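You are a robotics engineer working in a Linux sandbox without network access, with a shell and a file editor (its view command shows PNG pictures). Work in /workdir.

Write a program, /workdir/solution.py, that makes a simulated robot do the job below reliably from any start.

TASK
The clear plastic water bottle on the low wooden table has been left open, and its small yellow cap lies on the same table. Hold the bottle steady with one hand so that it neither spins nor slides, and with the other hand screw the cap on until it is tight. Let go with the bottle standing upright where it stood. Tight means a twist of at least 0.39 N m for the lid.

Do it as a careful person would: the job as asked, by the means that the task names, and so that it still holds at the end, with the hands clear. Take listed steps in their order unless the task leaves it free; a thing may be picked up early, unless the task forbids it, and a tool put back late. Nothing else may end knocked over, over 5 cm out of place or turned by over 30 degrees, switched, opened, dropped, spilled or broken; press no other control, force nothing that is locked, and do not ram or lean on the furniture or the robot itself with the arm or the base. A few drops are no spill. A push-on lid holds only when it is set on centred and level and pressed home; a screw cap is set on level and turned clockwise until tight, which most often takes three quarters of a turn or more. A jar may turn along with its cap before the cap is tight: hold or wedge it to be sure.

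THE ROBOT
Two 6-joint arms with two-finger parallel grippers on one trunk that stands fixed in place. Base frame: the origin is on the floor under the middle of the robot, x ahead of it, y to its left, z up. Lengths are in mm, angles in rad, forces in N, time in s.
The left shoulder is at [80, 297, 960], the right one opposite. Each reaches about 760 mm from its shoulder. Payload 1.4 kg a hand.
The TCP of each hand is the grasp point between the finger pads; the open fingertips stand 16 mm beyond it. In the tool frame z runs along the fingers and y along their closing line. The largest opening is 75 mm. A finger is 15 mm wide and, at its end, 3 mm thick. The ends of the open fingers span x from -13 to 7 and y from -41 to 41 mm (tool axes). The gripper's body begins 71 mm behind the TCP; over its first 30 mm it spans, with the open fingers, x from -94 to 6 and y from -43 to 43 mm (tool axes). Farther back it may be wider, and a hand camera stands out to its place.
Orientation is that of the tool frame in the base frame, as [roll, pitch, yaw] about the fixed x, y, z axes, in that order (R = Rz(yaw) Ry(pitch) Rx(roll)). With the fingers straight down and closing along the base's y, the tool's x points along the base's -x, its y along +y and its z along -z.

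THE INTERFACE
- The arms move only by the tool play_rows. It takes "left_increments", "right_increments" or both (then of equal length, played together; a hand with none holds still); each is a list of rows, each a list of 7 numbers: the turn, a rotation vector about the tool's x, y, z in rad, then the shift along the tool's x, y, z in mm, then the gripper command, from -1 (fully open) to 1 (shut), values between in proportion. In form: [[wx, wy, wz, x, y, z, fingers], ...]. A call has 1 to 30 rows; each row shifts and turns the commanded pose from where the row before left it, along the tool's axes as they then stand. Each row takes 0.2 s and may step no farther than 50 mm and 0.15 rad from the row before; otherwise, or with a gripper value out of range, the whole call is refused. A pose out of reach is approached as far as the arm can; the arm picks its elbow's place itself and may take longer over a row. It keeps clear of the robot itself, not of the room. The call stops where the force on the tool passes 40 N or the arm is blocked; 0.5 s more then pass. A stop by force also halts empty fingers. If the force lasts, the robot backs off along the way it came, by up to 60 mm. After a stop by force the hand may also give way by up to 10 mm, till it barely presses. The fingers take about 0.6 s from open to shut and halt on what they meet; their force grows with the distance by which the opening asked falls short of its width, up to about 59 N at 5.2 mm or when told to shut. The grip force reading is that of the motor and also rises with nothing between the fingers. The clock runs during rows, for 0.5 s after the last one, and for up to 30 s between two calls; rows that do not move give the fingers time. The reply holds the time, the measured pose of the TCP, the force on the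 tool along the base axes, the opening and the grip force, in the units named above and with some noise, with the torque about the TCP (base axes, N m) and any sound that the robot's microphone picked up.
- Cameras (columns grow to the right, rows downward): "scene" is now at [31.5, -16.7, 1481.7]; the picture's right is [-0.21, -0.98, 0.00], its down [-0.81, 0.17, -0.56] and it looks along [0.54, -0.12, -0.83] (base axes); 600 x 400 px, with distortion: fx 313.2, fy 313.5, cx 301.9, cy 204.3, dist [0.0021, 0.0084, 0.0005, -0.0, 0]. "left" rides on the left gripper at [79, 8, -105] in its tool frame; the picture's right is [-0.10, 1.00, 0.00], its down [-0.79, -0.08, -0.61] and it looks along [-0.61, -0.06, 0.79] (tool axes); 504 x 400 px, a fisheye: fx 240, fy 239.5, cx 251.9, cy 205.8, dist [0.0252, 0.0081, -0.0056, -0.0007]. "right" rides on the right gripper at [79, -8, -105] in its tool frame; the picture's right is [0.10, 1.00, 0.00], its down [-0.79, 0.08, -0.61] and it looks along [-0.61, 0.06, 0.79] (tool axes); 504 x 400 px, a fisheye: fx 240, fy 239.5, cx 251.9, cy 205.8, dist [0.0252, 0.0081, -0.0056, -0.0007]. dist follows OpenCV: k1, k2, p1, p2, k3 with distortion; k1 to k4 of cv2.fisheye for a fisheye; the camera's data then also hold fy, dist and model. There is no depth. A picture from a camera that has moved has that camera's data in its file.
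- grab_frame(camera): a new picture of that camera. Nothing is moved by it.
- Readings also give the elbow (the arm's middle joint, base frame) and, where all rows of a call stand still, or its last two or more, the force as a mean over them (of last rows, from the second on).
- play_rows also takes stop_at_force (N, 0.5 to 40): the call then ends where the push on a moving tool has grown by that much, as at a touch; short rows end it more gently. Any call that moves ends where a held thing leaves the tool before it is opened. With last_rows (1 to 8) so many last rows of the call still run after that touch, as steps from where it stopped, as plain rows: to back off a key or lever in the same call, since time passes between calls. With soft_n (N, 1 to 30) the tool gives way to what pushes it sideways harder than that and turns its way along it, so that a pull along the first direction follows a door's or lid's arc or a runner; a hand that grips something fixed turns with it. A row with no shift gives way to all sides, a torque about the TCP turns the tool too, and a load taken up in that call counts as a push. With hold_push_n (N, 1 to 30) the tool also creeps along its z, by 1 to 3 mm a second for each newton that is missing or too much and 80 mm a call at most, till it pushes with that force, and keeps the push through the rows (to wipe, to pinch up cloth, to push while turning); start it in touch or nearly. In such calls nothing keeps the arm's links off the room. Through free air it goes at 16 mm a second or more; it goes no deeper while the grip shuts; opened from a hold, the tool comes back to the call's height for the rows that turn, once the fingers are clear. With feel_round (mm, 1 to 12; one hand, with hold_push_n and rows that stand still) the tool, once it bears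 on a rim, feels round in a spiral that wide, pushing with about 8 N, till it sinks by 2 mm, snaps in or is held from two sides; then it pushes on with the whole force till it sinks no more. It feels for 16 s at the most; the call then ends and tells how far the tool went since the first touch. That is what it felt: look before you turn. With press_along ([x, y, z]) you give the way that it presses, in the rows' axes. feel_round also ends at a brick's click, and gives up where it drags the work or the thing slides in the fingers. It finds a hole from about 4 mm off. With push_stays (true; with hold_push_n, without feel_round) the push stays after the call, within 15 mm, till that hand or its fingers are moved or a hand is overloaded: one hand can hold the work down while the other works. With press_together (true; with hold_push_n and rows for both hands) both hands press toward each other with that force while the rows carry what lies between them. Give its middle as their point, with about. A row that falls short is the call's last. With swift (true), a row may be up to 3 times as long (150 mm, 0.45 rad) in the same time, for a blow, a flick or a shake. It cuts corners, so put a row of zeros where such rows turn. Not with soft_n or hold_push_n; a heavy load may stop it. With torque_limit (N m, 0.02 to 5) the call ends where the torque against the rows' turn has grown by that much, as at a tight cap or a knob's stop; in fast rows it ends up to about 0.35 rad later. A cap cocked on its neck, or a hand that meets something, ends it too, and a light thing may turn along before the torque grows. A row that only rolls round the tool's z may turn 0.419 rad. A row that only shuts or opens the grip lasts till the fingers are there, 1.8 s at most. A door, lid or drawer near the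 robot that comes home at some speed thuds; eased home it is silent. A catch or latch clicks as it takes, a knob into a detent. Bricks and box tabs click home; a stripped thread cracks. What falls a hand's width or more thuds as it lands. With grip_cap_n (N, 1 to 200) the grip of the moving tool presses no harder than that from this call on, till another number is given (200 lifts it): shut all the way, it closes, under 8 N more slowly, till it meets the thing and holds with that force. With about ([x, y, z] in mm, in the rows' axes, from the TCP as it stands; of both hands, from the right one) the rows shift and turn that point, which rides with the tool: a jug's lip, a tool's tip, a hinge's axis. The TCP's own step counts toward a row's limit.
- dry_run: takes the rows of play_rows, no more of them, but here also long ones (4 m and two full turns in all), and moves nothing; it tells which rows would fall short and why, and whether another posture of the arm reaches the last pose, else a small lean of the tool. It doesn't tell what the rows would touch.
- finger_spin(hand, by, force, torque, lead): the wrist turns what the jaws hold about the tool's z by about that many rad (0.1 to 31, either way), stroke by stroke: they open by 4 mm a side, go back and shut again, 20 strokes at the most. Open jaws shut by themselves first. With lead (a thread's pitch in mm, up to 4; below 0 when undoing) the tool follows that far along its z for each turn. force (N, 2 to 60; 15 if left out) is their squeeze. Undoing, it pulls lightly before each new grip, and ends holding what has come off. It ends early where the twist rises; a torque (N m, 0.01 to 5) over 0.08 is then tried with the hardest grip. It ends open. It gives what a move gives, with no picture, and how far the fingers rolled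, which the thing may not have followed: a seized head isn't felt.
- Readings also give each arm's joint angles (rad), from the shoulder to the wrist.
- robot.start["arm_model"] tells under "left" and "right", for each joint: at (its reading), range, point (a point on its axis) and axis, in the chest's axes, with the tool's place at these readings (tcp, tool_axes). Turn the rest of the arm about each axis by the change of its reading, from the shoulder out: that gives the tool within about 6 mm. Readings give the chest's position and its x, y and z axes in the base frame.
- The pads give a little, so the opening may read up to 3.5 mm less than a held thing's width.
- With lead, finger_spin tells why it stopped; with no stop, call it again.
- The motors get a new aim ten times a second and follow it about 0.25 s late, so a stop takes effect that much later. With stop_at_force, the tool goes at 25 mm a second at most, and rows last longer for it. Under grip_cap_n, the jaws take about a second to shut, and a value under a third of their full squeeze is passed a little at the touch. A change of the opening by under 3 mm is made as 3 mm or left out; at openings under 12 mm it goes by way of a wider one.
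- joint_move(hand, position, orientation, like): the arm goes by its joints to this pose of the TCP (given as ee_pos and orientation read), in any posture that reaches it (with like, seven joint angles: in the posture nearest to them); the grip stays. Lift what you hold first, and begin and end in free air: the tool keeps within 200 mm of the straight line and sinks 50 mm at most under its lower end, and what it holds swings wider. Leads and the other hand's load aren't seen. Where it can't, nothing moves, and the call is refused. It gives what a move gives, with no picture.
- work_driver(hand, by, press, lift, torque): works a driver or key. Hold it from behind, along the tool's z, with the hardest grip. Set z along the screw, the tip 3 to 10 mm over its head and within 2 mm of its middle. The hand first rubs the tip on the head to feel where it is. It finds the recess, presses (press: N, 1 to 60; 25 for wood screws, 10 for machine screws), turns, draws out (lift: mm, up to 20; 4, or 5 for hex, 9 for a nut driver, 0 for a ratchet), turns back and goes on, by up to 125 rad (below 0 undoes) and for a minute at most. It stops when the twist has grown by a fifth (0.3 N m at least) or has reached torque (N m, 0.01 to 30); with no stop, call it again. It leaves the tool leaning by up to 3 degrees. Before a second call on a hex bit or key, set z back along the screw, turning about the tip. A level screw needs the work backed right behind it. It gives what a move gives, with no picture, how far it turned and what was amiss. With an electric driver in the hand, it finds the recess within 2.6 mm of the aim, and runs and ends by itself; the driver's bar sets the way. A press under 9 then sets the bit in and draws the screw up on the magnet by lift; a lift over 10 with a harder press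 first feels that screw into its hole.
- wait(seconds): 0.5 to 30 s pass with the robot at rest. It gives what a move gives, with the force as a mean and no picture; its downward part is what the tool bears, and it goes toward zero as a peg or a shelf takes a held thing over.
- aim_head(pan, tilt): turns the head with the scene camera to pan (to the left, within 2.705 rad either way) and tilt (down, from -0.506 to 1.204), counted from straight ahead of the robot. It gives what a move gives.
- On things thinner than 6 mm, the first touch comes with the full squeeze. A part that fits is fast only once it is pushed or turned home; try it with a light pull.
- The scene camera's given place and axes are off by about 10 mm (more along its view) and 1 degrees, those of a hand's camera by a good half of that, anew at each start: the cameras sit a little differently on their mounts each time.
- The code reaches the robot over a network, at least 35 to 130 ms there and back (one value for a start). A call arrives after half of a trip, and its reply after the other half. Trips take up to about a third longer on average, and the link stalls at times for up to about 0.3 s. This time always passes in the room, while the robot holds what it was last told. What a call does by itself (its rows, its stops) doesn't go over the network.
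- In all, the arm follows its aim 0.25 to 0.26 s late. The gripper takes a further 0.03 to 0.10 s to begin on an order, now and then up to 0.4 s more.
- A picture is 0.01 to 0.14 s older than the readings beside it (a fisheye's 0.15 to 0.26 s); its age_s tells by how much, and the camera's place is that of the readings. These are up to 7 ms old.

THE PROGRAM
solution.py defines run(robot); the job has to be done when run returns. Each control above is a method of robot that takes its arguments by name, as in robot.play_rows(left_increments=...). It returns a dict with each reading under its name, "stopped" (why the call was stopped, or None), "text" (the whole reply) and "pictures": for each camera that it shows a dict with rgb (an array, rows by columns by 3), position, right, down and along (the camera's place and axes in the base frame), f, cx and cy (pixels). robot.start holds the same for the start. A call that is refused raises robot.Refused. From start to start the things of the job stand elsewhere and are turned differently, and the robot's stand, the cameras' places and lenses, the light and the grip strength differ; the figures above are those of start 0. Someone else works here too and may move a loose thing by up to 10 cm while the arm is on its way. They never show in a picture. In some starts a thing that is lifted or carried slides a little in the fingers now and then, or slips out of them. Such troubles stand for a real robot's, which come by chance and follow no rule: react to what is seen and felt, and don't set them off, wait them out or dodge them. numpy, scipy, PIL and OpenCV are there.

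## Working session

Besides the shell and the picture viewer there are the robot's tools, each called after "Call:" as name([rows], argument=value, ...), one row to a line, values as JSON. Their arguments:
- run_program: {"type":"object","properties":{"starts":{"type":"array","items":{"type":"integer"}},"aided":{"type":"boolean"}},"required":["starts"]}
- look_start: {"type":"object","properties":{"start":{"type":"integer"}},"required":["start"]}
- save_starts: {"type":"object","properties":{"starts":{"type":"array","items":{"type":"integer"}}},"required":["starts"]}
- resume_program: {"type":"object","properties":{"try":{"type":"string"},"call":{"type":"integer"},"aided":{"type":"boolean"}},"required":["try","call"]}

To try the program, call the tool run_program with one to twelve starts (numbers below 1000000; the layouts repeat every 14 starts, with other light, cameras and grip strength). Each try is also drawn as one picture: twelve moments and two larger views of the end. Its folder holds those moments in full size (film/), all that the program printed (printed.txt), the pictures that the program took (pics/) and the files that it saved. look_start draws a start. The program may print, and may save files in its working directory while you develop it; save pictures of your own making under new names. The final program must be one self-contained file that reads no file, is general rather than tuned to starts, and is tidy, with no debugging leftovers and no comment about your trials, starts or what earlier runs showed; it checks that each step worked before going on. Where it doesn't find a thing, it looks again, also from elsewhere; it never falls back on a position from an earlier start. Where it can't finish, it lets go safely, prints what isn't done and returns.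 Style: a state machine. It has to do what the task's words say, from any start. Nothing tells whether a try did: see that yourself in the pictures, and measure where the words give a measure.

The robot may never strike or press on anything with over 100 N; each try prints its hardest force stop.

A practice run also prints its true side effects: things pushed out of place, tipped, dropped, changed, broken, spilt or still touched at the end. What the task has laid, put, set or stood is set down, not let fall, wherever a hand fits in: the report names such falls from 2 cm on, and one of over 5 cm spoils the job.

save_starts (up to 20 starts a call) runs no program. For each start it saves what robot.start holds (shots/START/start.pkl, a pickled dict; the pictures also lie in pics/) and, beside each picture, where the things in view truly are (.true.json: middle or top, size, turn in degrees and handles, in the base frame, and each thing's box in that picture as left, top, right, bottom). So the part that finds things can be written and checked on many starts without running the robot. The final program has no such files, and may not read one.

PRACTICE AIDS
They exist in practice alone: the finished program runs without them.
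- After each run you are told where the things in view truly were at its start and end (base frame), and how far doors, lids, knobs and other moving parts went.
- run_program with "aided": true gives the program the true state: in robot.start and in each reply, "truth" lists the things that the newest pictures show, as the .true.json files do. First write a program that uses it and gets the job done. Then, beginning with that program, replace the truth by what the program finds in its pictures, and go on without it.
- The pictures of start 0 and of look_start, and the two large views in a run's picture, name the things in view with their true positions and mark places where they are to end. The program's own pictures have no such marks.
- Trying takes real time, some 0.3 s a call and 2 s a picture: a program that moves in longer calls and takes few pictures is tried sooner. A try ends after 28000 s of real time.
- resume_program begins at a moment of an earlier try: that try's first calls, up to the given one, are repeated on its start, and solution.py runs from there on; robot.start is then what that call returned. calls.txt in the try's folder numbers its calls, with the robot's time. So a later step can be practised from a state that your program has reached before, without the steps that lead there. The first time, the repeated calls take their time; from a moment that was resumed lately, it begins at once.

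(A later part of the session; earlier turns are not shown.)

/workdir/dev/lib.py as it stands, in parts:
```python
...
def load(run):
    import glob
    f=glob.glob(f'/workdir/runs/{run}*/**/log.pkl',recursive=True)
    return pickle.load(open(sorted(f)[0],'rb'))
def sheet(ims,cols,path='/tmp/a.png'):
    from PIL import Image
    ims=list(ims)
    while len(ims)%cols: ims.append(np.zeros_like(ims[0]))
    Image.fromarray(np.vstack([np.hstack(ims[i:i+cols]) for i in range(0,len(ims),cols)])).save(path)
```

```bash
cd /workdir; ls; ls dev runs; cat dev/p0_head.py; cat dev/p1_vision.py
```

```text
dev
pics
runs
shots
solution.py
start0
dev:
core0.py
e1.py
e2.py
e3.py
e4.py
e5.py
e6.py
fing.py
fing2.py
lib.py
manh.py
off.py
p0_head.py
p1_vision.py
x1.py
x2.py

runs:
002_start13
003_start11
003_start13
003_start3
003_start6
004_start13
004_start17
004_start20
"""Screw the yellow cap onto the open water bottle.

Lengths are in mm, angles in rad, and poses in the base frame unless a name says otherwise.
"""
import copy
from functools import cached_property

import cv2
import numpy as np
from scipy import ndimage
from scipy.optimize import least_squares
from scipy.spatial.transform import Rotation

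UP = np.array([0.0, 0.0, 1.0])
DEG = np.pi / 180

# The things of the job; heights count from the bottle's foot.
CAP_RADIUS, CAP_HEIGHT = 15.8, 13.0
BOTTLE_RADIUS, BOTTLE_HEIGHT = 32.0, 213.0
COLLAR_RADIUS, COLLAR_WIDTH, COLLAR_LEVEL = 15.3, 3.0, 198.0
LABEL_LEVELS, LABEL_LINE_WIDTH = (72.0, 126.0), 2.5

# The hand, in tool axes; a finger's y counts outward from its pad.
FULL_OPENING = 75.0
FINGER_OUTLINE = np.array([[6, 6.7, -8], [6, 2.6, 15], [6, 1.8, 16], [4, 0, 16], [-6, 0, 14], [-20.5, 0, -4]])
FINGER_SAMPLES = (10, 1, 2, 2, 10)


# ---------------------------------------------------------------- geometry

def unit(v):
    v = np.asarray(v, float)
    return v / np.maximum(np.linalg.norm(v, axis=-1, keepdims=True), 1e-12)


def turn(rotation_vector):
    return Rotation.from_rotvec(rotation_vector).as_matrix()


def turn_vector(matrix):
    return Rotation.from_matrix(matrix).as_rotvec()


def circle(radius, angles, axis=UP):
    """Points of a circle about the origin, square to an axis that is nearly upright."""
    first = unit(np.cross([0.0, 1.0, 0.0], axis))
    angles = np.asarray(angles)[..., None]
    return radius * (np.cos(angles) * first + np.sin(angles) * np.cross(axis, first))


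# ---------------------------------------------------------------- pictures

class View:
    """A picture of a hand's fisheye camera and the pose that it is taken to have."""

    def __init__(self, picture):
        self.rgb = np.ascontiguousarray(picture["rgb"])
        self.origin = np.array(picture["position"], float)
        axes = np.array([picture["right"], picture["down"], picture["along"]], float).T
        self.axes = Rotation.from_matrix(axes).as_matrix()
        self.focal = np.array([picture["f"], picture["fy"]], float)
        self.centre = np.array([picture["cx"], picture["cy"]], float)
        self.lens = np.r_[np.asarray(picture["dist"], float)[3::-1], 1.0]

    def placed(self, origin, axes):
        view = copy.copy(self)
        view.origin, view.axes = origin, axes
        return view

    def project(self, points):
        local = (np.asarray(points, float) - self.origin) @ self.axes
        side = np.hypot(local[..., 0], local[..., 1]) + 1e-9
        angle = np.arctan2(side, local[..., 2])
        scale = angle * np.polyval(self.lens, angle ** 2) / side
        return local[..., :2] * scale[..., None] * self.focal + self.centre

    def rays(self, pixels):
        flat = (np.asarray(pixels, float) - self.centre) / self.focal
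        bent = np.linalg.norm(flat, axis=-1, keepdims=True) + 1e-9
        angle = bent
        for _ in range(6):
            angle = bent / np.polyval(self.lens, angle ** 2)
        return np.concatenate([flat * np.sin(angle) / bent, np.cos(angle)], -1) @ self.axes.T

    def shows(self, pixels, margin=2):
        size = np.array(self.rgb.shape[1::-1])
        inside = np.all((pixels > margin) & (pixels < size - 1 - margin), axis=-1)
        return inside & (np.linalg.norm((pixels - self.centre) / self.focal, axis=-1) < 1.09)

    @cached_property
    def colours(self):
        return cv2.GaussianBlur(self.rgb.astype(np.float32), (0, 0), 0.6)

    @cached_property
    def shade(self):
        return np.sqrt(self.colours.mean(-1) + 4)

    @cached_property
    def yellow(self):
        """How far blue falls short of green, whatever the brightness."""
        _, green, blue = cv2.split(self.colours)
        return (green - blue) / (green + blue + 20)

    @cached_property
    def green(self):
        red, green, blue = cv2.split(self.colours)
        return (green - np.maximum(red, blue)) / (green + 20)

    @cached_property
    def on_hand(self):
        """The pixels that the camera's own gripper may cover."""
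        region = np.zeros(self.rgb.shape[:2], np.uint8)
        corners = [(50, 400), (45, 280), (155, 150), (350, 150), (460, 280), (455, 400)]
        cv2.fillPoly(region, [np.array(corners)], 1)
        region &= self.colours.max(-1) < 80
        region[330:, 110:395] = 1
        return cv2.dilate(region, np.ones((7, 7))) > 0


def sample(image, pixels):
    return ndimage.map_coordinates(image, [pixels[..., 1], pixels[..., 0]], order=1, mode="nearest")


def find_edges(image, pixels, normals, reach):
    """Along each normal: how far off the steepest rise of the image lies, and how steep it is."""
    steps = np.arange(-reach - 0.5, reach + 0.51, 0.25)
    profiles = sample(image, pixels[:, None] + normals[:, None] * steps[:, None])
    slopes, steps = profiles[:, 4:] - profiles[:, :-4], steps[2:-2]
    steepest = slopes.max(1)
    near = np.abs(steps - steps[slopes.argmax(1)][:, None]) < 2
    weights = np.clip(slopes - 0.5 * steepest[:, None], 0, None) * near
    return (weights * steps).sum(1) / (weights.sum(1) + 1e-9), steepest


def true_axes(view, search):
    """The camera's axes as the room's level and upright edges tell them, and how firmly (inverse covariance)."""
    grey = (255 * (cv2.cvtColor(view.rgb, cv2.COLOR_RGB2GRAY) / 255.0) ** 0.75).astype(np.uint8)
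    grey = cv2.resize(grey, None, fx=2, fy=2, interpolation=cv2.INTER_CUBIC)
    found = cv2.createLineSegmentDetector(cv2.LSD_REFINE_STD, 0.6, 0.8, 1.2).detect(grey)[0]
    ends = np.zeros((0, 2, 2)) if found is None else (found.reshape(-1, 2, 2) + 0.5) / 2 - 0.5
    along = ends[:, :1] + (ends[:, 1:] - ends[:, :1]) * np.linspace(0, 1, 7)[:, None]
    hidden = (sample(view.on_hand.astype(np.float32), along) > 0.5) | ~view.shows(along, 0)
    lengths = np.linalg.norm(ends[:, 0] - ends[:, 1], axis=1)
    keep = (lengths > 12) & (hidden.mean(1) < 0.3)
    if keep.sum() < 15:
        return view.axes, np.zeros((3, 3))
    first, last, lengths = view.rays(ends[keep, 0]), view.rays(ends[keep, 1]), lengths[keep]
    normals, middles = unit(np.cross(first, last)), unit(first + last)
    noise = np.hypot(0.004, 1.2 / lengths ** 1.5)

    def slants(rotations):
        back = np.swapaxes(rotations, -1, -2)
        levers = np.sqrt(np.maximum(1 - (middles @ back) ** 2, 0.02))
        return normals @ back / levers, levers

    grid = np.arange(-search, search + 1e-6, DEG)
    trials = turn(np.stack(np.meshgrid(grid, grid, grid), -1).reshape(-1, 3))
    misses = np.abs(slants(trials)[0]).min(-1) / np.hypot(noise, 0.012)
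    rotation = trials[(np.exp(-0.5 * misses ** 2) @ np.minimum(lengths, 80)).argmax()]
    for width in (3, 3, 2.5, 2, 2, 2, 2, 2):
        errors, levers = slants(rotation)
        own = np.arange(len(errors)), np.abs(errors).argmin(1)
        jacobian = np.cross(normals @ rotation.T, np.eye(3)[own[1]]) / levers[own][:, None]
        weights = (noise * (1 + (errors[own] / (width * noise)) ** 2)) ** -2
        firmness = jacobian.T @ (jacobian * weights[:, None])
        rotation = turn(-np.linalg.solve(firmness + 100 * np.eye(3), jacobian.T @ (weights * errors[own]))) @ rotation
    return rotation @ view.axes, firmness


def camera_shift(view, opening):
    """How far the camera sits off its given place, by the outline of its own fingers. The view is in tool axes."""
    points, tangents = [], []
    for side in (-1, 1):
        corners = (FINGER_OUTLINE + [0, opening / 2, 0]) * [1, side, 1]
        for start, end, count in zip(corners, corners[1:], FINGER_SAMPLES):
            points += [start + (end - start) * (i + 0.5) / count for i in range(count)]
            tangents += [side * unit(end - start)] * count
    points, tangents = np.array(points), np.array(tangents)
    along = unit(view.project(points + tangents) - view.project(points))
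    normals = np.stack([-along[:, 1], along[:, 0]], -1)

    across, deep = np.arange(-12, 12.1, 1), np.arange(-27, 27.1, 1.5)
    trials = np.stack(np.meshgrid(across, across, deep), -1).reshape(-1, 3) @ view.axes.T
    pixels = view.project(points - trials[:, None])
    contrast = sample(view.shade, pixels + 1.5 * normals) - sample(view.shade, pixels - 1.5 * normals)
    shift = trials[np.tanh(contrast / 2).mean(1).argmax()]
    for reach in (3, 2, 2):
        pixels = view.project(points - shift)
        offsets, steepness = find_edges(view.shade, pixels, normals, reach)
        edges, weights = pixels + normals * offsets[:, None], np.clip(steepness / 1.5, 0, 1)
        fit = least_squares(lambda s: ((edges - view.project(points - s)) * normals).sum(1) * weights,
                            shift, loss="soft_l1", f_scale=0.3)
        shift = fit.x
    return shift if np.mean((np.abs(fit.fun) < 0.7) & (weights > 0.3)) > 0.7 else None


def cap_outline(view, centre, axis):
    """Points of the cap, from its middle, that form its outline in the view, and the outward normals there."""
    angles = np.linspace(0, 2 * np.pi, 72, endpoint=False)
    half = CAP_HEIGHT / 2
    rims = ((CAP_RADIUS, -half), (CAP_RADIUS, half - 1.2), (CAP_RADIUS - 1.2, half))
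    body = np.vstack([circle(radius, angles, axis) + level * axis for radius, level in rims])
    pixels = view.project(centre + body)
    hull = cv2.convexHull(pixels.astype(np.float32), returnPoints=False).ravel()
    hull = np.r_[hull, hull[0]]
    path = np.r_[0, np.cumsum(np.linalg.norm(np.diff(pixels[hull], axis=0), axis=1))]
    marks = np.linspace(0, path[-1], 80, endpoint=False)
    points = np.stack([np.interp(marks, path, body[hull, i]) for i in range(3)], -1)
    pixels = view.project(centre + points)
    along = unit(np.roll(pixels, -1, 0) - np.roll(pixels, 1, 0))
    normals = np.stack([along[:, 1], -along[:, 0]], -1)
    return points, normals * np.sign(((pixels - pixels.mean(0)) * normals).sum(1))[:, None]


def fit_cap(view, centre, axis=UP, hinge=None, skirt=True, reaches=(5, 3, 2, 2)):
    """Fit the cap's outline: its middle, its axis and the share of the outline that was found.

    With a hinge the cap may tip about that direction; without the skirt its lower edge is left out.
    """
    centre = np.array(centre, float)
    for reach in reaches:
        points, normals = cap_outline(view, centre, axis)
        if not skirt:
            used = points @ axis > 2 - CAP_HEIGHT / 2
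            points, normals = points[used], normals[used]
        pixels = view.project(centre + points)
        offsets, steepness = find_edges(-view.yellow, pixels, normals, reach)
        edges = pixels + normals * offsets[:, None]
        weights = np.clip(steepness / 0.06, 0, 1) * view.shows(pixels)
        tip = np.zeros(3) if hinge is None else hinge * DEG

        def misses(x):
            moved = view.project(centre + x[:3] + points @ turn(tip * x[3]).T)
            return np.r_[((edges - moved) * normals).sum(1) * weights, 0.01 * x]

        fit = least_squares(misses, np.zeros(4), loss="cauchy", f_scale=0.2 * reach)
        centre, axis = centre + fit.x[:3], turn(tip * fit.x[3]) @ axis
    return centre, axis, float(np.mean((np.abs(fit.fun[:-4]) < 0.9) & (weights > 0.4)))


def thin_parts(image, size):
    size = int(size) // 2 * 2 + 5
    return cv2.morphologyEx(image, cv2.MORPH_TOPHAT, cv2.getStructuringElement(cv2.MORPH_ELLIPSE, (size, size)))


def collar_scores(view, centres):
    """How much like the bottle's yellow collar the view looks at each of these places (0 to 1)."""
    toward = view.origin - centres
    thin = thin_parts(view.yellow, 2 * COLLAR_WIDTH * view.focal[0] / np.median(np.linalg.norm(toward, axis=1)))
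    thin = np.tanh(thin / 0.12) * ~view.on_hand
    ring = circle(1.0, np.arctan2(toward[:, 1], toward[:, 0])[:, None] + np.linspace(-95, 95, 15) * DEG)
    pixels = view.project(centres[:, None] + COLLAR_RADIUS * ring)
    below = view.project(centres[:, None] + (COLLAR_RADIUS + 3) * ring - 3.5 * UP)
    above = view.project(centres[:, None] + (COLLAR_RADIUS - 3) * ring + 4.5 * UP)
    ridge = sample(thin, pixels) - 0.5 * (sample(thin, below) + sample(thin, above))
    return (ridge * view.shows(pixels)).mean(1)


def around_ray(view, point, across, deep):
    """Trial places about a point: close together across the line of sight, and more sparsely along it."""
    ray = unit(point - view.origin)
    side = unit(np.cross(ray, view.axes[:, 1]))
    step = np.linalg.norm(point - view.origin) / view.focal[0]
    near = np.arange(-across, across + step, 1.3 * step)
    trials = np.stack(np.meshgrid(near, near, np.linspace(-deep, deep, 7)), -1).reshape(-1, 3)
    return point + trials @ np.array([side, np.cross(ray, side), ray])


def fit_collar(view, centre, hidden=None):
    """Fit the side of the collar that faces the camera: its middle, and how well it matches (0 to 1)."""
    centre = np.array(centre, float)
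    toward = view.origin - centre
    around = np.repeat(np.linspace(-105, 105, 61) * DEG, 5)
    ring = circle(1.0, np.arctan2(toward[1], toward[0]) + around)
    points = COLLAR_RADIUS * ring + np.tile(np.linspace(-0.4, 0.4, 5) * COLLAR_WIDTH, 61)[:, None] * UP
    facing = np.abs((ring * unit(toward - points)).sum(1)) + 0.15
    shadings = facing * np.array([np.ones_like(around), np.sin(around), np.cos(around), np.sin(2 * around)])
    _, green, blue = cv2.split(view.colours)
    image = FEATURE(view, green, blue)
    thin = thin_parts(image, 3 * COLLAR_WIDTH * view.focal[0] / np.linalg.norm(toward))
    match = 0.0
    for _ in range(2):
        pixels = view.project(centre + points)
        if not view.shows(pixels).all():
            return centre, 0.0
        mask = np.zeros(thin.shape, np.uint8)
        mask[tuple(pixels.round().astype(int).T[::-1])] = 1
        mask = cv2.dilate(mask, cv2.getStructuringElement(cv2.MORPH_ELLIPSE, (9, 9))) > 0
        rows, columns = np.nonzero(mask if hidden is None else mask & ~hidden)
        if len(rows) < 50:
            return centre, 0.0
        seen = thin[rows, columns] / (thin[rows, columns].std() + 1e-6)
        xs, ys = np.arange(columns.min(), columns.max() + 1), np.arange(rows.min(), rows.max() + 1)

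        def misses(x):
            at = view.project(centre + x[:3] + points)
            in_x, in_y = (np.exp(-0.5 * ((grid - at[:, [i]]) / x[3]) ** 2) for i, grid in enumerate((xs, ys)))
            drawn = ((in_y.T * shadings[:, None]) @ in_x)[:, rows - ys[0], columns - xs[0]]
            basis = np.c_[drawn.T, np.ones(len(seen))]
            return basis @ np.linalg.lstsq(basis, seen, rcond=None)[0] - seen

        fit = least_squares(misses, [0, 0, 0, 1.1], bounds=([-15, -15, -15, 0.5], [15, 15, 15, 2.0]),
                            loss="soft_l1", f_scale=0.4, xtol=1e-3, ftol=1e-4, max_nfev=25)
        centre, match = centre + fit.x[:3], 1 - float(np.mean(fit.fun ** 2))
    return centre, match


def seek_collar(view, guess, across=20.0, deep=15.0):
    trials = around_ray(view, guess, across, deep)
    return fit_collar(view, trials[collar_scores(view, trials).argmax()])


def cap_scores(view, centres):
    """How much like the cap, lying level, the view looks at each of these places (0 to 1)."""
    toward = unit(view.origin - centres)[:, None]
    side = unit(np.cross(UP, toward))
    angles = np.linspace(0, 2 * np.pi, 16, endpoint=False)[:, None]
    outward = np.cos(angles) * side + np.sin(angles) * np.cross(toward, side)
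    rim = CAP_RADIUS * unit(outward * [1, 1, 0]) + CAP_HEIGHT / 2 * np.sign(outward[..., 2:].round(3)) * UP
    middles, pixels = view.project(centres)[:, None], view.project(centres[:, None] + rim)
    step = 2 * unit(pixels - middles)
    outside = sample(view.yellow, pixels + step)
    inside = np.minimum(sample(view.yellow, pixels - step), sample(view.yellow, (pixels + middles) / 2))
    return (np.tanh((inside - outside) / 0.2) * view.shows(pixels)).mean(1)


def seek_cap(view, guess, across=20.0, deep=15.0):
    trials = around_ray(view, guess, across, deep)
    centre, _, match = fit_cap(view, trials[cap_scores(view, trials).argmax()], reaches=(3, 2, 2))
    return centre, match


FEATURE=lambda v,g,b:g-b
```

```bash
cd /workdir; cat dev/core0.py; cat dev/x2.py; cat dev/lib.py; cat dev/off.py
```

```text
import numpy as np, cv2, pickle
from scipy.spatial.transform import Rotation as Rot
np.set_printoptions(precision=2,suppress=True,linewidth=200)
def unit(v):
    v=np.asarray(v,float); return v/np.linalg.norm(v,axis=-1,keepdims=True)
class Cam:
    def __init__(s,p):
        s.p=np.array(p['position'],float)
        R=np.array([p['right'],p['down'],p['along']],float).T
        u,_,vt=np.linalg.svd(R); s.R=u@vt
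        s.f=np.array([p['f'],p.get('fy',p['f'])]); s.c=np.array([p['cx'],p['cy']])
        s.k=np.array(p.get('dist',[0]*5),float); s.fish=p.get('model')=='fisheye'
        s.rgb=p.get('rgb')
    def proj_c(s,q):
        q=np.asarray(q,float)
        if s.fish:
            r=np.hypot(q[...,0],q[...,1])+1e-12; t=np.arctan2(r,q[...,2]); k=s.k
            td=t*(1+k[0]*t**2+k[1]*t**4+k[2]*t**6+k[3]*t**8)
            return q[...,:2]*(td/r)[...,None]*s.f+s.c
        x=q[...,:2]/q[...,2:]; r2=(x**2).sum(-1,keepdims=True); k=s.k
        return x*(1+k[0]*r2+k[1]*r2**2+k[4]*r2**3)*s.f+s.c
    def proj(s,P): return s.proj_c((np.asarray(P,float)-s.p)@s.R)
    def ray_c(s,uv):
        x=(np.asarray(uv,float)-s.c)/s.f; k=s.k
        if s.fish:
            td=np.linalg.norm(x,axis=-1)+1e-12; t=td.copy()
            for _ in range(8): t=td/(1+k[0]*t**2+k[1]*t**4+k[2]*t**6+k[3]*t**8)
            return np.concatenate([x*(np.sin(t)/td)[...,None],np.cos(t)[...,None]],-1)
        y=x.copy()
        for _ in range(8):
            r2=(y**2).sum(-1,keepdims=True); y=x/(1+k[0]*r2+k[1]*r2**2+k[4]*r2**3)
        return unit(np.concatenate([y,np.ones_like(y[...,:1])],-1))
    def ray(s,uv): return s.ray_c(uv)@s.R.T
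def fk(m,q):
    R=np.eye(3); t=np.zeros(3); pts=[]
    for a,p,ax,qq in zip(m['at'],m['point'],m['axis'],q):
        p=np.array(p); pts.append(R@p+t)
        if np.linalg.norm(ax)<.5: continue
        Ri=Rot.from_rotvec(unit(ax)*(qq-a)).as_matrix()
        t=R@(p-Ri@p)+t; R=R@Ri
    return R@np.array(m['tcp'])+t+[0,0,960], R@np.array(m['tool_axes']).T, np.array(pts)+[0,0,960]
def ik(m,p,R,q0=None):
    from scipy.optimize import least_squares
    idx=[0,1,3,4,5,6]; rg=np.array(m['range'])[idx]
    q0=np.array(m['at'] if q0 is None else q0)
    def full(x):
        q=np.zeros(7); q[idx]=x; return q
    def f(x):
        pp,RR,_=fk(m,full(x)); return np.r_[pp-p,200*Rot.from_matrix(RR@R.T).as_rotvec()]
    r=least_squares(f,np.clip(q0[idx],rg[:,0]+.01,rg[:,1]-.01),bounds=(rg[:,0],rg[:,1]))
    return full(r.x),np.linalg.norm(r.fun)
def hand_mask(rgb):
    g=cv2.GaussianBlur(rgb,(0,0),1).max(-1)
    m=np.zeros(g.shape,np.uint8)
    cv2.fillPoly(m,[np.array([(70,400),(55,285),(160,155),(345,155),(450,285),(435,400)])],1)
    dark=((g<95)&(m>0)).astype(np.uint8)
    dark[325:,110:395]=1
    yy,xx=np.mgrid[:400,:504]
    out=np.hypot(xx-251.9,yy-205.8)>262
    return cv2.dilate(dark,np.ones((9,9)))>0, out
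def segments(cam):
    g=cv2.cvtColor(cam.rgb,cv2.COLOR_RGB2GRAY)
    g=(255*(g/255.)**.75).astype(np.uint8)
    g=cv2.resize(g,None,fx=2,fy=2,interpolation=cv2.INTER_CUBIC)
    L=cv2.createLineSegmentDetector(cv2.LSD_REFINE_STD,0.6,0.8,1.2).detect(g)[0][:,0]
    L=(L.reshape(-1,2,2)+.5)/2-.5
    ln=np.linalg.norm(L[:,0]-L[:,1],axis=1)
    L=L[ln>12]; 
    hm,out=hand_mask(cam.rgb); bad=hm|out
    t=np.linspace(0,1,7)[None,:,None]; P=np.clip((L[:,:1]*(1-t)+L[:,1:]*t).round().astype(int),0,[503,399])
    L=L[bad[P[...,1],P[...,0]].mean(1)<.3]
    return L
def manhattan(cam,R0=None,dbg=None):
    L=segments(cam); a,b=cam.ray_c(L[:,0]),cam.ray_c(L[:,1]); n=unit(np.cross(a,b)); mid=unit(a+b)
    ln=np.linalg.norm(L[:,0]-L[:,1],axis=1); sig=np.hypot(.004,1.2/ln**1.5)
    R0=cam.R if R0 is None else R0
    def res(R):
        return (n@R.T)/np.sqrt(np.maximum(1-(mid@R.T)**2,.02))
    g=np.radians(np.arange(-8,8.1,1.)); W=np.stack(np.meshgrid(g,g,g),-1).reshape(-1,3)
    Rs=Rot.from_rotvec(W).as_matrix()@R0
    e=np.abs(np.einsum('kij,nj->kni',Rs,n)/np.sqrt(np.maximum(1-np.einsum('kij,nj->kni',Rs,mid)**2,.02))).min(-1)
    sc=(np.exp(-.5*(e/np.hypot(sig,.012))**2)*np.minimum(ln,80)).sum(1)
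    R=Rs[sc.argmax()]
    for k in (3,3,2.5,2,2,2,2,2):
        e=res(R); ax=np.abs(e).argmin(1); i=np.arange(len(ax)); r=e[i,ax]
        s=np.sqrt(np.maximum(1-(mid@R.T)**2,.02))[i,ax]
        J=np.cross(n@R.T,np.eye(3)[ax])/s[:,None]
        w=1/sig**2/(1+(r/(k*sig))**2)**2
        H=J.T@(J*w[:,None]); R=Rot.from_rotvec(-np.linalg.solve(H+np.eye(3)*100,J.T@(w*r))).as_matrix()@R
    if dbg is not None:
        im=cam.rgb.copy()
        for l,x,rr,ss in zip(L,ax,r,sig):
            cv2.line(im,tuple(l[0].round().astype(int)),tuple(l[1].round().astype(int)),[(255,0,0),(0,200,0),(0,0,255)][x] if abs(rr)<2.5*ss else (255,255,0),1)
        dbg.append(im)
    return R,np.degrees(np.sqrt(np.diag(np.linalg.inv(H))))

D=np.diag([-1,1,-1.])
def Rz(a): return Rot.from_euler('z',a,degrees=True).as_matrix()
def Ry(a): return Rot.from_euler('y',a,degrees=True).as_matrix()
def aim(az,tilt): return Rz(az)@Ry(-tilt)@D
def rv(R): return np.degrees(Rot.from_matrix(R).as_rotvec())
LOG=[]
class Hand:
    def __init__(s,robot,name,st):
        s.robot=robot; s.n=name; s.st=st; s.g=-1.; s.E=np.eye(3)
    @property
    def p(s): return np.array(s.st['r'][s.n+'_ee_pos'])
    @property
    def Rr(s): return Rot.from_euler('xyz',s.st['r'][s.n+'_orientation']).as_matrix()
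    @property
    def R(s): return s.Rr@s.E
    def play(s,rows,**k):
        r=s.robot.play_rows(**{s.n+'_increments':[[float(x) for x in q] for q in rows]},**k); s.st['r']=r
        if r['stopped']: print('STOP',s.n,r['stopped'])
        return r
    def rows(s,p1,R1,step=30,rs=.1):
        p,R=s.p,s.Rr; R1=R1@s.E.T
        w=Rot.from_matrix(R.T@R1).as_rotvec(); n=int(max(1,np.ceil(np.linalg.norm(p1-p)/step),np.ceil(np.linalg.norm(w)/rs)))
        return [[*(w/n),*((R@Rot.from_rotvec(w*i/n).as_matrix()).T@(p1-p)/n),s.g] for i in range(n)]
    def go(s,p1,R1,it=1,**k):
        for i in range(it):
            s.play(s.rows(np.array(p1,float),R1,**k))
            if np.linalg.norm(s.p-p1)<.7 and np.linalg.norm(rv(s.R.T@R1))<.4: break
    def grip(s,w,**k):
        s.g=1-2*w/75; return s.play([[0,0,0,0,0,0,s.g]],**k)
    def look(s,tag,level=True):
        r=s.robot.grab_frame(camera=s.n); pic=r['pictures'][s.n]; cam=Cam(pic)
        LOG.append(dict(tag=tag,hand=s.n,pic=pic,r={k:v for k,v in s.st['r'].items() if k!='pictures'},truth=r.get('truth')))
        if level:
            R,sd=manhattan(cam); s.E=s.Rr.T@R@cam.R.T@s.Rr
            print(tag,s.n,s.p,'E',rv(s.E),'sd',sd)
        s.truth={t['name']:t for t in r.get('truth') or []}
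        return cam
    def show(s,t):
        r=s.st['r']; print(t,s.n,r['time_s'],s.p,'ori',np.array(r[s.n+'_orientation']),'F',r[s.n+'_force'],'T',r[s.n+'_wrist_torque'],'w',r[s.n+'_width'],r[s.n+'_grip_force'])
def run(robot):
    st={'r':robot.start}; L=Hand(robot,'left',st); R=Hand(robot,'right',st)
    T={t['name']:np.array(t['centre']) for t in robot.start['truth'] if 'centre' in t}
    B,C=T['water bottle'],T['lid']
    def shot_(H,tag):
        st['r']=robot.wait(seconds=.5)
        import io,contextlib
        with contextlib.redirect_stdout(io.StringIO()): H.look(tag)
    try:
        shot_(L,'start'); shot_(R,'start')
        pl,Rl=L.p,L.R
        O=aim(-60,65); G=np.array([B[0],B[1],520.]); h=Rz(-60)[:,0]
        L.go(G-h*150+[0,0,200],O); shot_(L,'high')
        for k,(d,z) in enumerate(((150,120),(150,30),(110,15),(110,60),(70,10),(150,30))):
            L.go(G-h*d+[0,0,z],O); shot_(L,f'bottle{k}')
        L.go(G-h*220+[0,0,200],O)
        R.grip(48)
        O=aim(5,45)
        for k,(d,z) in enumerate(((120,160),(60,100),(0,100),(0,50),(30,25),(0,25),(60,100),(120,260))):
            R.go(C+[-d,0,z],O); shot_(R,f'cap{k}')
        N=np.array([B[0],B[1],663.]); a0=np.degrees(np.arctan2(B[1]+300,B[0]-60))
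        R.go([N[0]-80,N[1]-100,760],aim(a0,48)); shot_(R,'side')
        k=0
        for a,d,z in ((0,0,90),(0,0,45),(0,40,30),(0,0,30),(15,0,30),(30,0,30),(15,0,30),(0,0,30),(-15,0,30),(-30,0,30),(-15,0,30),(0,0,30),(0,0,70),(0,0,30)):
            R.go(N+[0,0,z]-d*Rz(a0+a)[:,0],aim(a0+a,48),rs=.06); shot_(R,f'neck{k}'); k+=1
    finally:
        LOG[0]['model']=robot.start['arm_model']
        pickle.dump(LOG,open('log.pkl','wb'))
import numpy as np, cv2, json, pickle
from scipy.spatial.transform import Rotation as Rot
def unit(v):
    v=np.asarray(v,float); return v/np.linalg.norm(v,axis=-1,keepdims=True)
class Cam:
    def __init__(s,p):
        s.p=np.array(p['position'],float)
        R=np.array([p['right'],p['down'],p['along']],float).T
        u,_,vt=np.linalg.svd(R); s.R=u@vt
        s.f=np.array([p['f'],p.get('fy',p['f'])]); s.c=np.array([p['cx'],p['cy']])
        s.k=np.array(p.get('dist',[0]*5),float); s.fish=p.get('model')=='fisheye'
        s.rgb=p.get('rgb')
    def proj_c(s,q):
        q=np.asarray(q,float)
        if s.fish:
            r=np.hypot(q[...,0],q[...,1])+1e-12; t=np.arctan2(r,q[...,2]); k=s.k
            td=t*(1+k[0]*t**2+k[1]*t**4+k[2]*t**6+k[3]*t**8)
            return q[...,:2]*(td/r)[...,None]*s.f+s.c
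        x=q[...,:2]/q[...,2:]; r2=(x**2).sum(-1,keepdims=True); k=s.k
        return x*(1+k[0]*r2+k[1]*r2**2+k[4]*r2**3)*s.f+s.c
    def proj(s,P): return s.proj_c((np.asarray(P,float)-s.p)@s.R)
    def ray_c(s,uv):
        x=(np.asarray(uv,float)-s.c)/s.f; k=s.k
        if s.fish:
            td=np.linalg.norm(x,axis=-1)+1e-12; t=td.copy()
            for _ in range(8): t=td/(1+k[0]*t**2+k[1]*t**4+k[2]*t**6+k[3]*t**8)
            return np.concatenate([x*(np.sin(t)/td)[...,None],np.cos(t)[...,None]],-1)
        y=x.copy()
        for _ in range(8):
            r2=(y**2).sum(-1,keepdims=True); y=x/(1+k[0]*r2+k[1]*r2**2+k[4]*r2**3)
        return unit(np.concatenate([y,np.ones_like(y[...,:1])],-1))
    def ray(s,uv): return s.ray_c(uv)@s.R.T
def fk(m,q):
    R=np.eye(3); t=np.zeros(3); pts=[]
    for a,p,ax,qq in zip(m['at'],m['point'],m['axis'],q):
        p=np.array(p); pts.append(R@p+t)
        if np.linalg.norm(ax)<.5: continue
        Ri=Rot.from_rotvec(unit(ax)*(qq-a)).as_matrix()
        t=R@(p-Ri@p)+t; R=R@Ri
    return R@np.array(m['tcp'])+t+[0,0,960], R@np.array(m['tool_axes']).T, np.array(pts)+[0,0,960]
def ik(m,p,R,q0=None):
    from scipy.optimize import least_squares
    idx=[0,1,3,4,5,6]; rg=np.array(m['range'])[idx]
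    q0=np.array(m['at'] if q0 is None else q0)
    def full(x):
        q=np.zeros(7); q[idx]=x; return q
    def f(x):
        pp,RR,_=fk(m,full(x)); return np.r_[pp-p,200*Rot.from_matrix(RR@R.T).as_rotvec()]
    r=least_squares(f,np.clip(q0[idx],rg[:,0]+.01,rg[:,1]-.01),bounds=(rg[:,0],rg[:,1]))
    return full(r.x),np.linalg.norm(r.fun)
def shot(i): return pickle.load(open(f'/workdir/shots/{i}/start.pkl','rb'))
def truth(i,c):
    return {t['name']:t for t in json.load(open(f'/workdir/shots/{i}/pics/000_{c}.true.json'))['things']}
def load(run):
    import glob
    f=glob.glob(f'/workdir/runs/{run}*/**/log.pkl',recursive=True)
    return pickle.load(open(sorted(f)[0],'rb'))
def sheet(ims,cols,path='/tmp/a.png'):
    from PIL import Image
    ims=list(ims)
    while len(ims)%cols: ims.append(np.zeros_like(ims[0]))
    Image.fromarray(np.vstack([np.hstack(ims[i:i+cols]) for i in range(0,len(ims),cols)])).save(path)
import pickle, json, glob, sys
exec(open('/workdir/dev/p0_head.py').read()); exec(open('/workdir/dev/p1_vision.py').read())
from lib import load, sheet, shot, truth, fk
np.set_printoptions(precision=2,suppress=True,linewidth=220)
def rpose(r,h): return np.array(r[h+'_ee_pos']),Rotation.from_euler('xyz',r[h+'_orientation']).as_matrix()
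def calib(pic,r,h):
    v=View(pic); p,Rr=rpose(r,h); tm,Rm=Rr.T@(v.origin-p),Rr.T@v.axes
    s=camera_shift(v.placed(tm,Rm),r[h+'_width']); return tm+s,Rm
def world(pic,r,h,mount):
    v=View(pic); p,Rr=rpose(r,h); A,F=true_axes(v,8*DEG); R=A@mount[1].T
    return v.placed(p+R@mount[0],A),turn_vector(R@Rr.T)
def draw(view,P,k=5,h=45,c=None,col=(255,0,255)):
    uv=view.project(P); c=(uv.mean(0) if c is None else view.project(c)).round().astype(int)
    im=np.pad(view.rgb,((300,300),(300,300),(0,0)))[c[1]-h+300:c[1]+h+300,c[0]-h+300:c[0]+h+300]
    if im.shape[:2]!=(2*h,2*h): return np.zeros((2*h*k,2*h*k,3),'uint8')
    im=cv2.resize((255*(im/255.)**.7).astype('uint8'),None,fx=k,fy=k,interpolation=cv2.INTER_CUBIC)
    for p in uv: cv2.circle(im,tuple(((p-c+h+.5)*k-.5).round().astype(int)),1,col,-1)
    return im
ANG=np.linspace(0,2*np.pi,40)
```

View /workdir/start0/pics/000_scene.png

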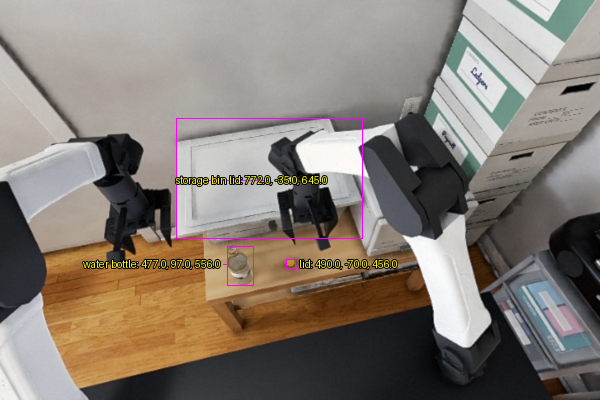

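```bash
cd /workdir/dev; cat > /tmp/v.py <<'E'
import sys; sys.path.insert(0,'/workdir/dev')
from lib import *
L=load('004_start13')
print([ (l['tag'],l['hand']) for l in L])
sheet([l['pic']['rgb'] for l in L if l['tag'] in ('start','bottle1','bottle4','cap1','cap5','side','neck1','neck3')],3)
print(L[0]['truth'])
E
python3 /tmp/v.py; cat e6.py | head -60
```

```text
[('start', 'left'), ('start', 'right'), ('high', 'left'), ('bottle0', 'left'), ('bottle1', 'left'), ('bottle2', 'left'), ('bottle3', 'left'), ('bottle4', 'left'), ('bottle5', 'left'), ('cap0', 'right'), ('cap1', 'right'), ('cap2', 'right'), ('cap3', 'right'), ('cap4', 'right'), ('cap5', 'right'), ('cap6', 'right'), ('cap7', 'right'), ('side', 'right'), ('neck0', 'right'), ('neck1', 'right'), ('neck2', 'right'), ('neck3', 'right'), ('neck4', 'right'), ('neck5', 'right'), ('neck6', 'right'), ('neck7', 'right'), ('neck8', 'right'), ('neck9', 'right'), ('neck10', 'right'), ('neck11', 'right'), ('neck12', 'right'), ('neck13', 'right')]
[{'name': 'water bottle', 'centre': [450.0, 70.0, 556.0], 'size': [64.0, 64.0, 213.0], 'yaw': 69.0, 'tilt': 0, 'foot_top_z': [450.0, 663.0]}, {'name': 'lid', 'centre': [440.0, -120.0, 456.0], 'size': [32.0, 32.0, 13.0], 'yaw': 180.0, 'tilt': 0, 'foot_top_z': [450.0, 463.0]}, {'name': 'storage bin lid', 'centre': [722.0, -85.0, 645.0], 'size': [413.0, 593.0, 18.0], 'yaw': 180.0, 'tilt': 0, 'foot_top_z': [636.0, 654.0]}, {'name': 'printer front door', 'centre': [411.0, -555.0, 598.0], 'handles': [[391.0, -555.0, 660.0]], 'moves': 'turns', 'axis': [0.0, -1.0, 0.0], 'pivot': [400.0, -555.0, 512.0], 'now': -0.0, 'shut_open': [0.0, 88.0]}]
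from off import *
IDX=[0,1,3,4,5,6]
for run in ('004_start13','004_start17'):
  DD,model,T=pickle.load(open(f'/tmp/{run}.pkl','rb'))
  h='right'; D=[d for d in DD if d['h']==h]; m=model[h]
  for name,frac,tool,pj in (('none',0,.01,[.5,.7,.7,3,3,3]),('joint',1,.01,[.5,.7,.7,3,3,3]),('wrist',1,.01,[.1,.1,.1,3,3,3]),('half',.5,.01,[.1,.1,.1,3,3,3]),('tool',0,10,[.5,.7,.7,3,3,3]),('both',1,10,[.5,.7,.7,3,3,3])):
        def cam(d,x):
            q=d['q'].copy(); p0,R0,_=fk(m,q); q[IDX]+=x[:6]*DEG; p1,R1,_=fk(m,q)
            dR=R1@R0.T; R=dR@d['Rr']; p=d['p']+(p1-p0)*frac+R@x[17:20]
            Rm=turn(x[6:9]*DEG); return p+R@Rm@d['M'][0],R@Rm@d['M'][1],p
        def res(x,rep=None):
            o=[x[:6]/pj,x[6:9]/.35,x[9:15]/30,x[15:17]/3,x[17:20]/tool]
            for d in D:
                c,A,p=cam(d,x); w=np.degrees(turn_vector(d['A']@A.T)); o.append(w/.25)
                if 'obs' in d and d['qual']>.74:
                    n,q=d['obs']; P=T[n]+(x[9:12] if n=='cap' else x[12:15]); k=1+x[15 if n=='cap' else 16]/100
                    e=(P-c)@A-q*k; u=unit(q); al=e@u; ac=e-al*u; rr=np.linalg.norm(q)
                    o.append(np.r_[ac/(.4+rr*.003),al/(rr**2*1.5e-4)])
                    if rep is not None and n=='collar': rep.append(ac[:2])
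            return np.concatenate(o)
        r=least_squares(res,np.zeros(20),loss='soft_l1'); rep=[]; res(r.x,rep)
        print(run,f'{name:6s} cost {r.cost:5.1f} joints',r.x[:6],'lm',r.x[9:15].round(1),'scale',r.x[15:17],'tool',r.x[17:],'rms',np.sqrt((np.array(rep)**2).mean(0)))
```

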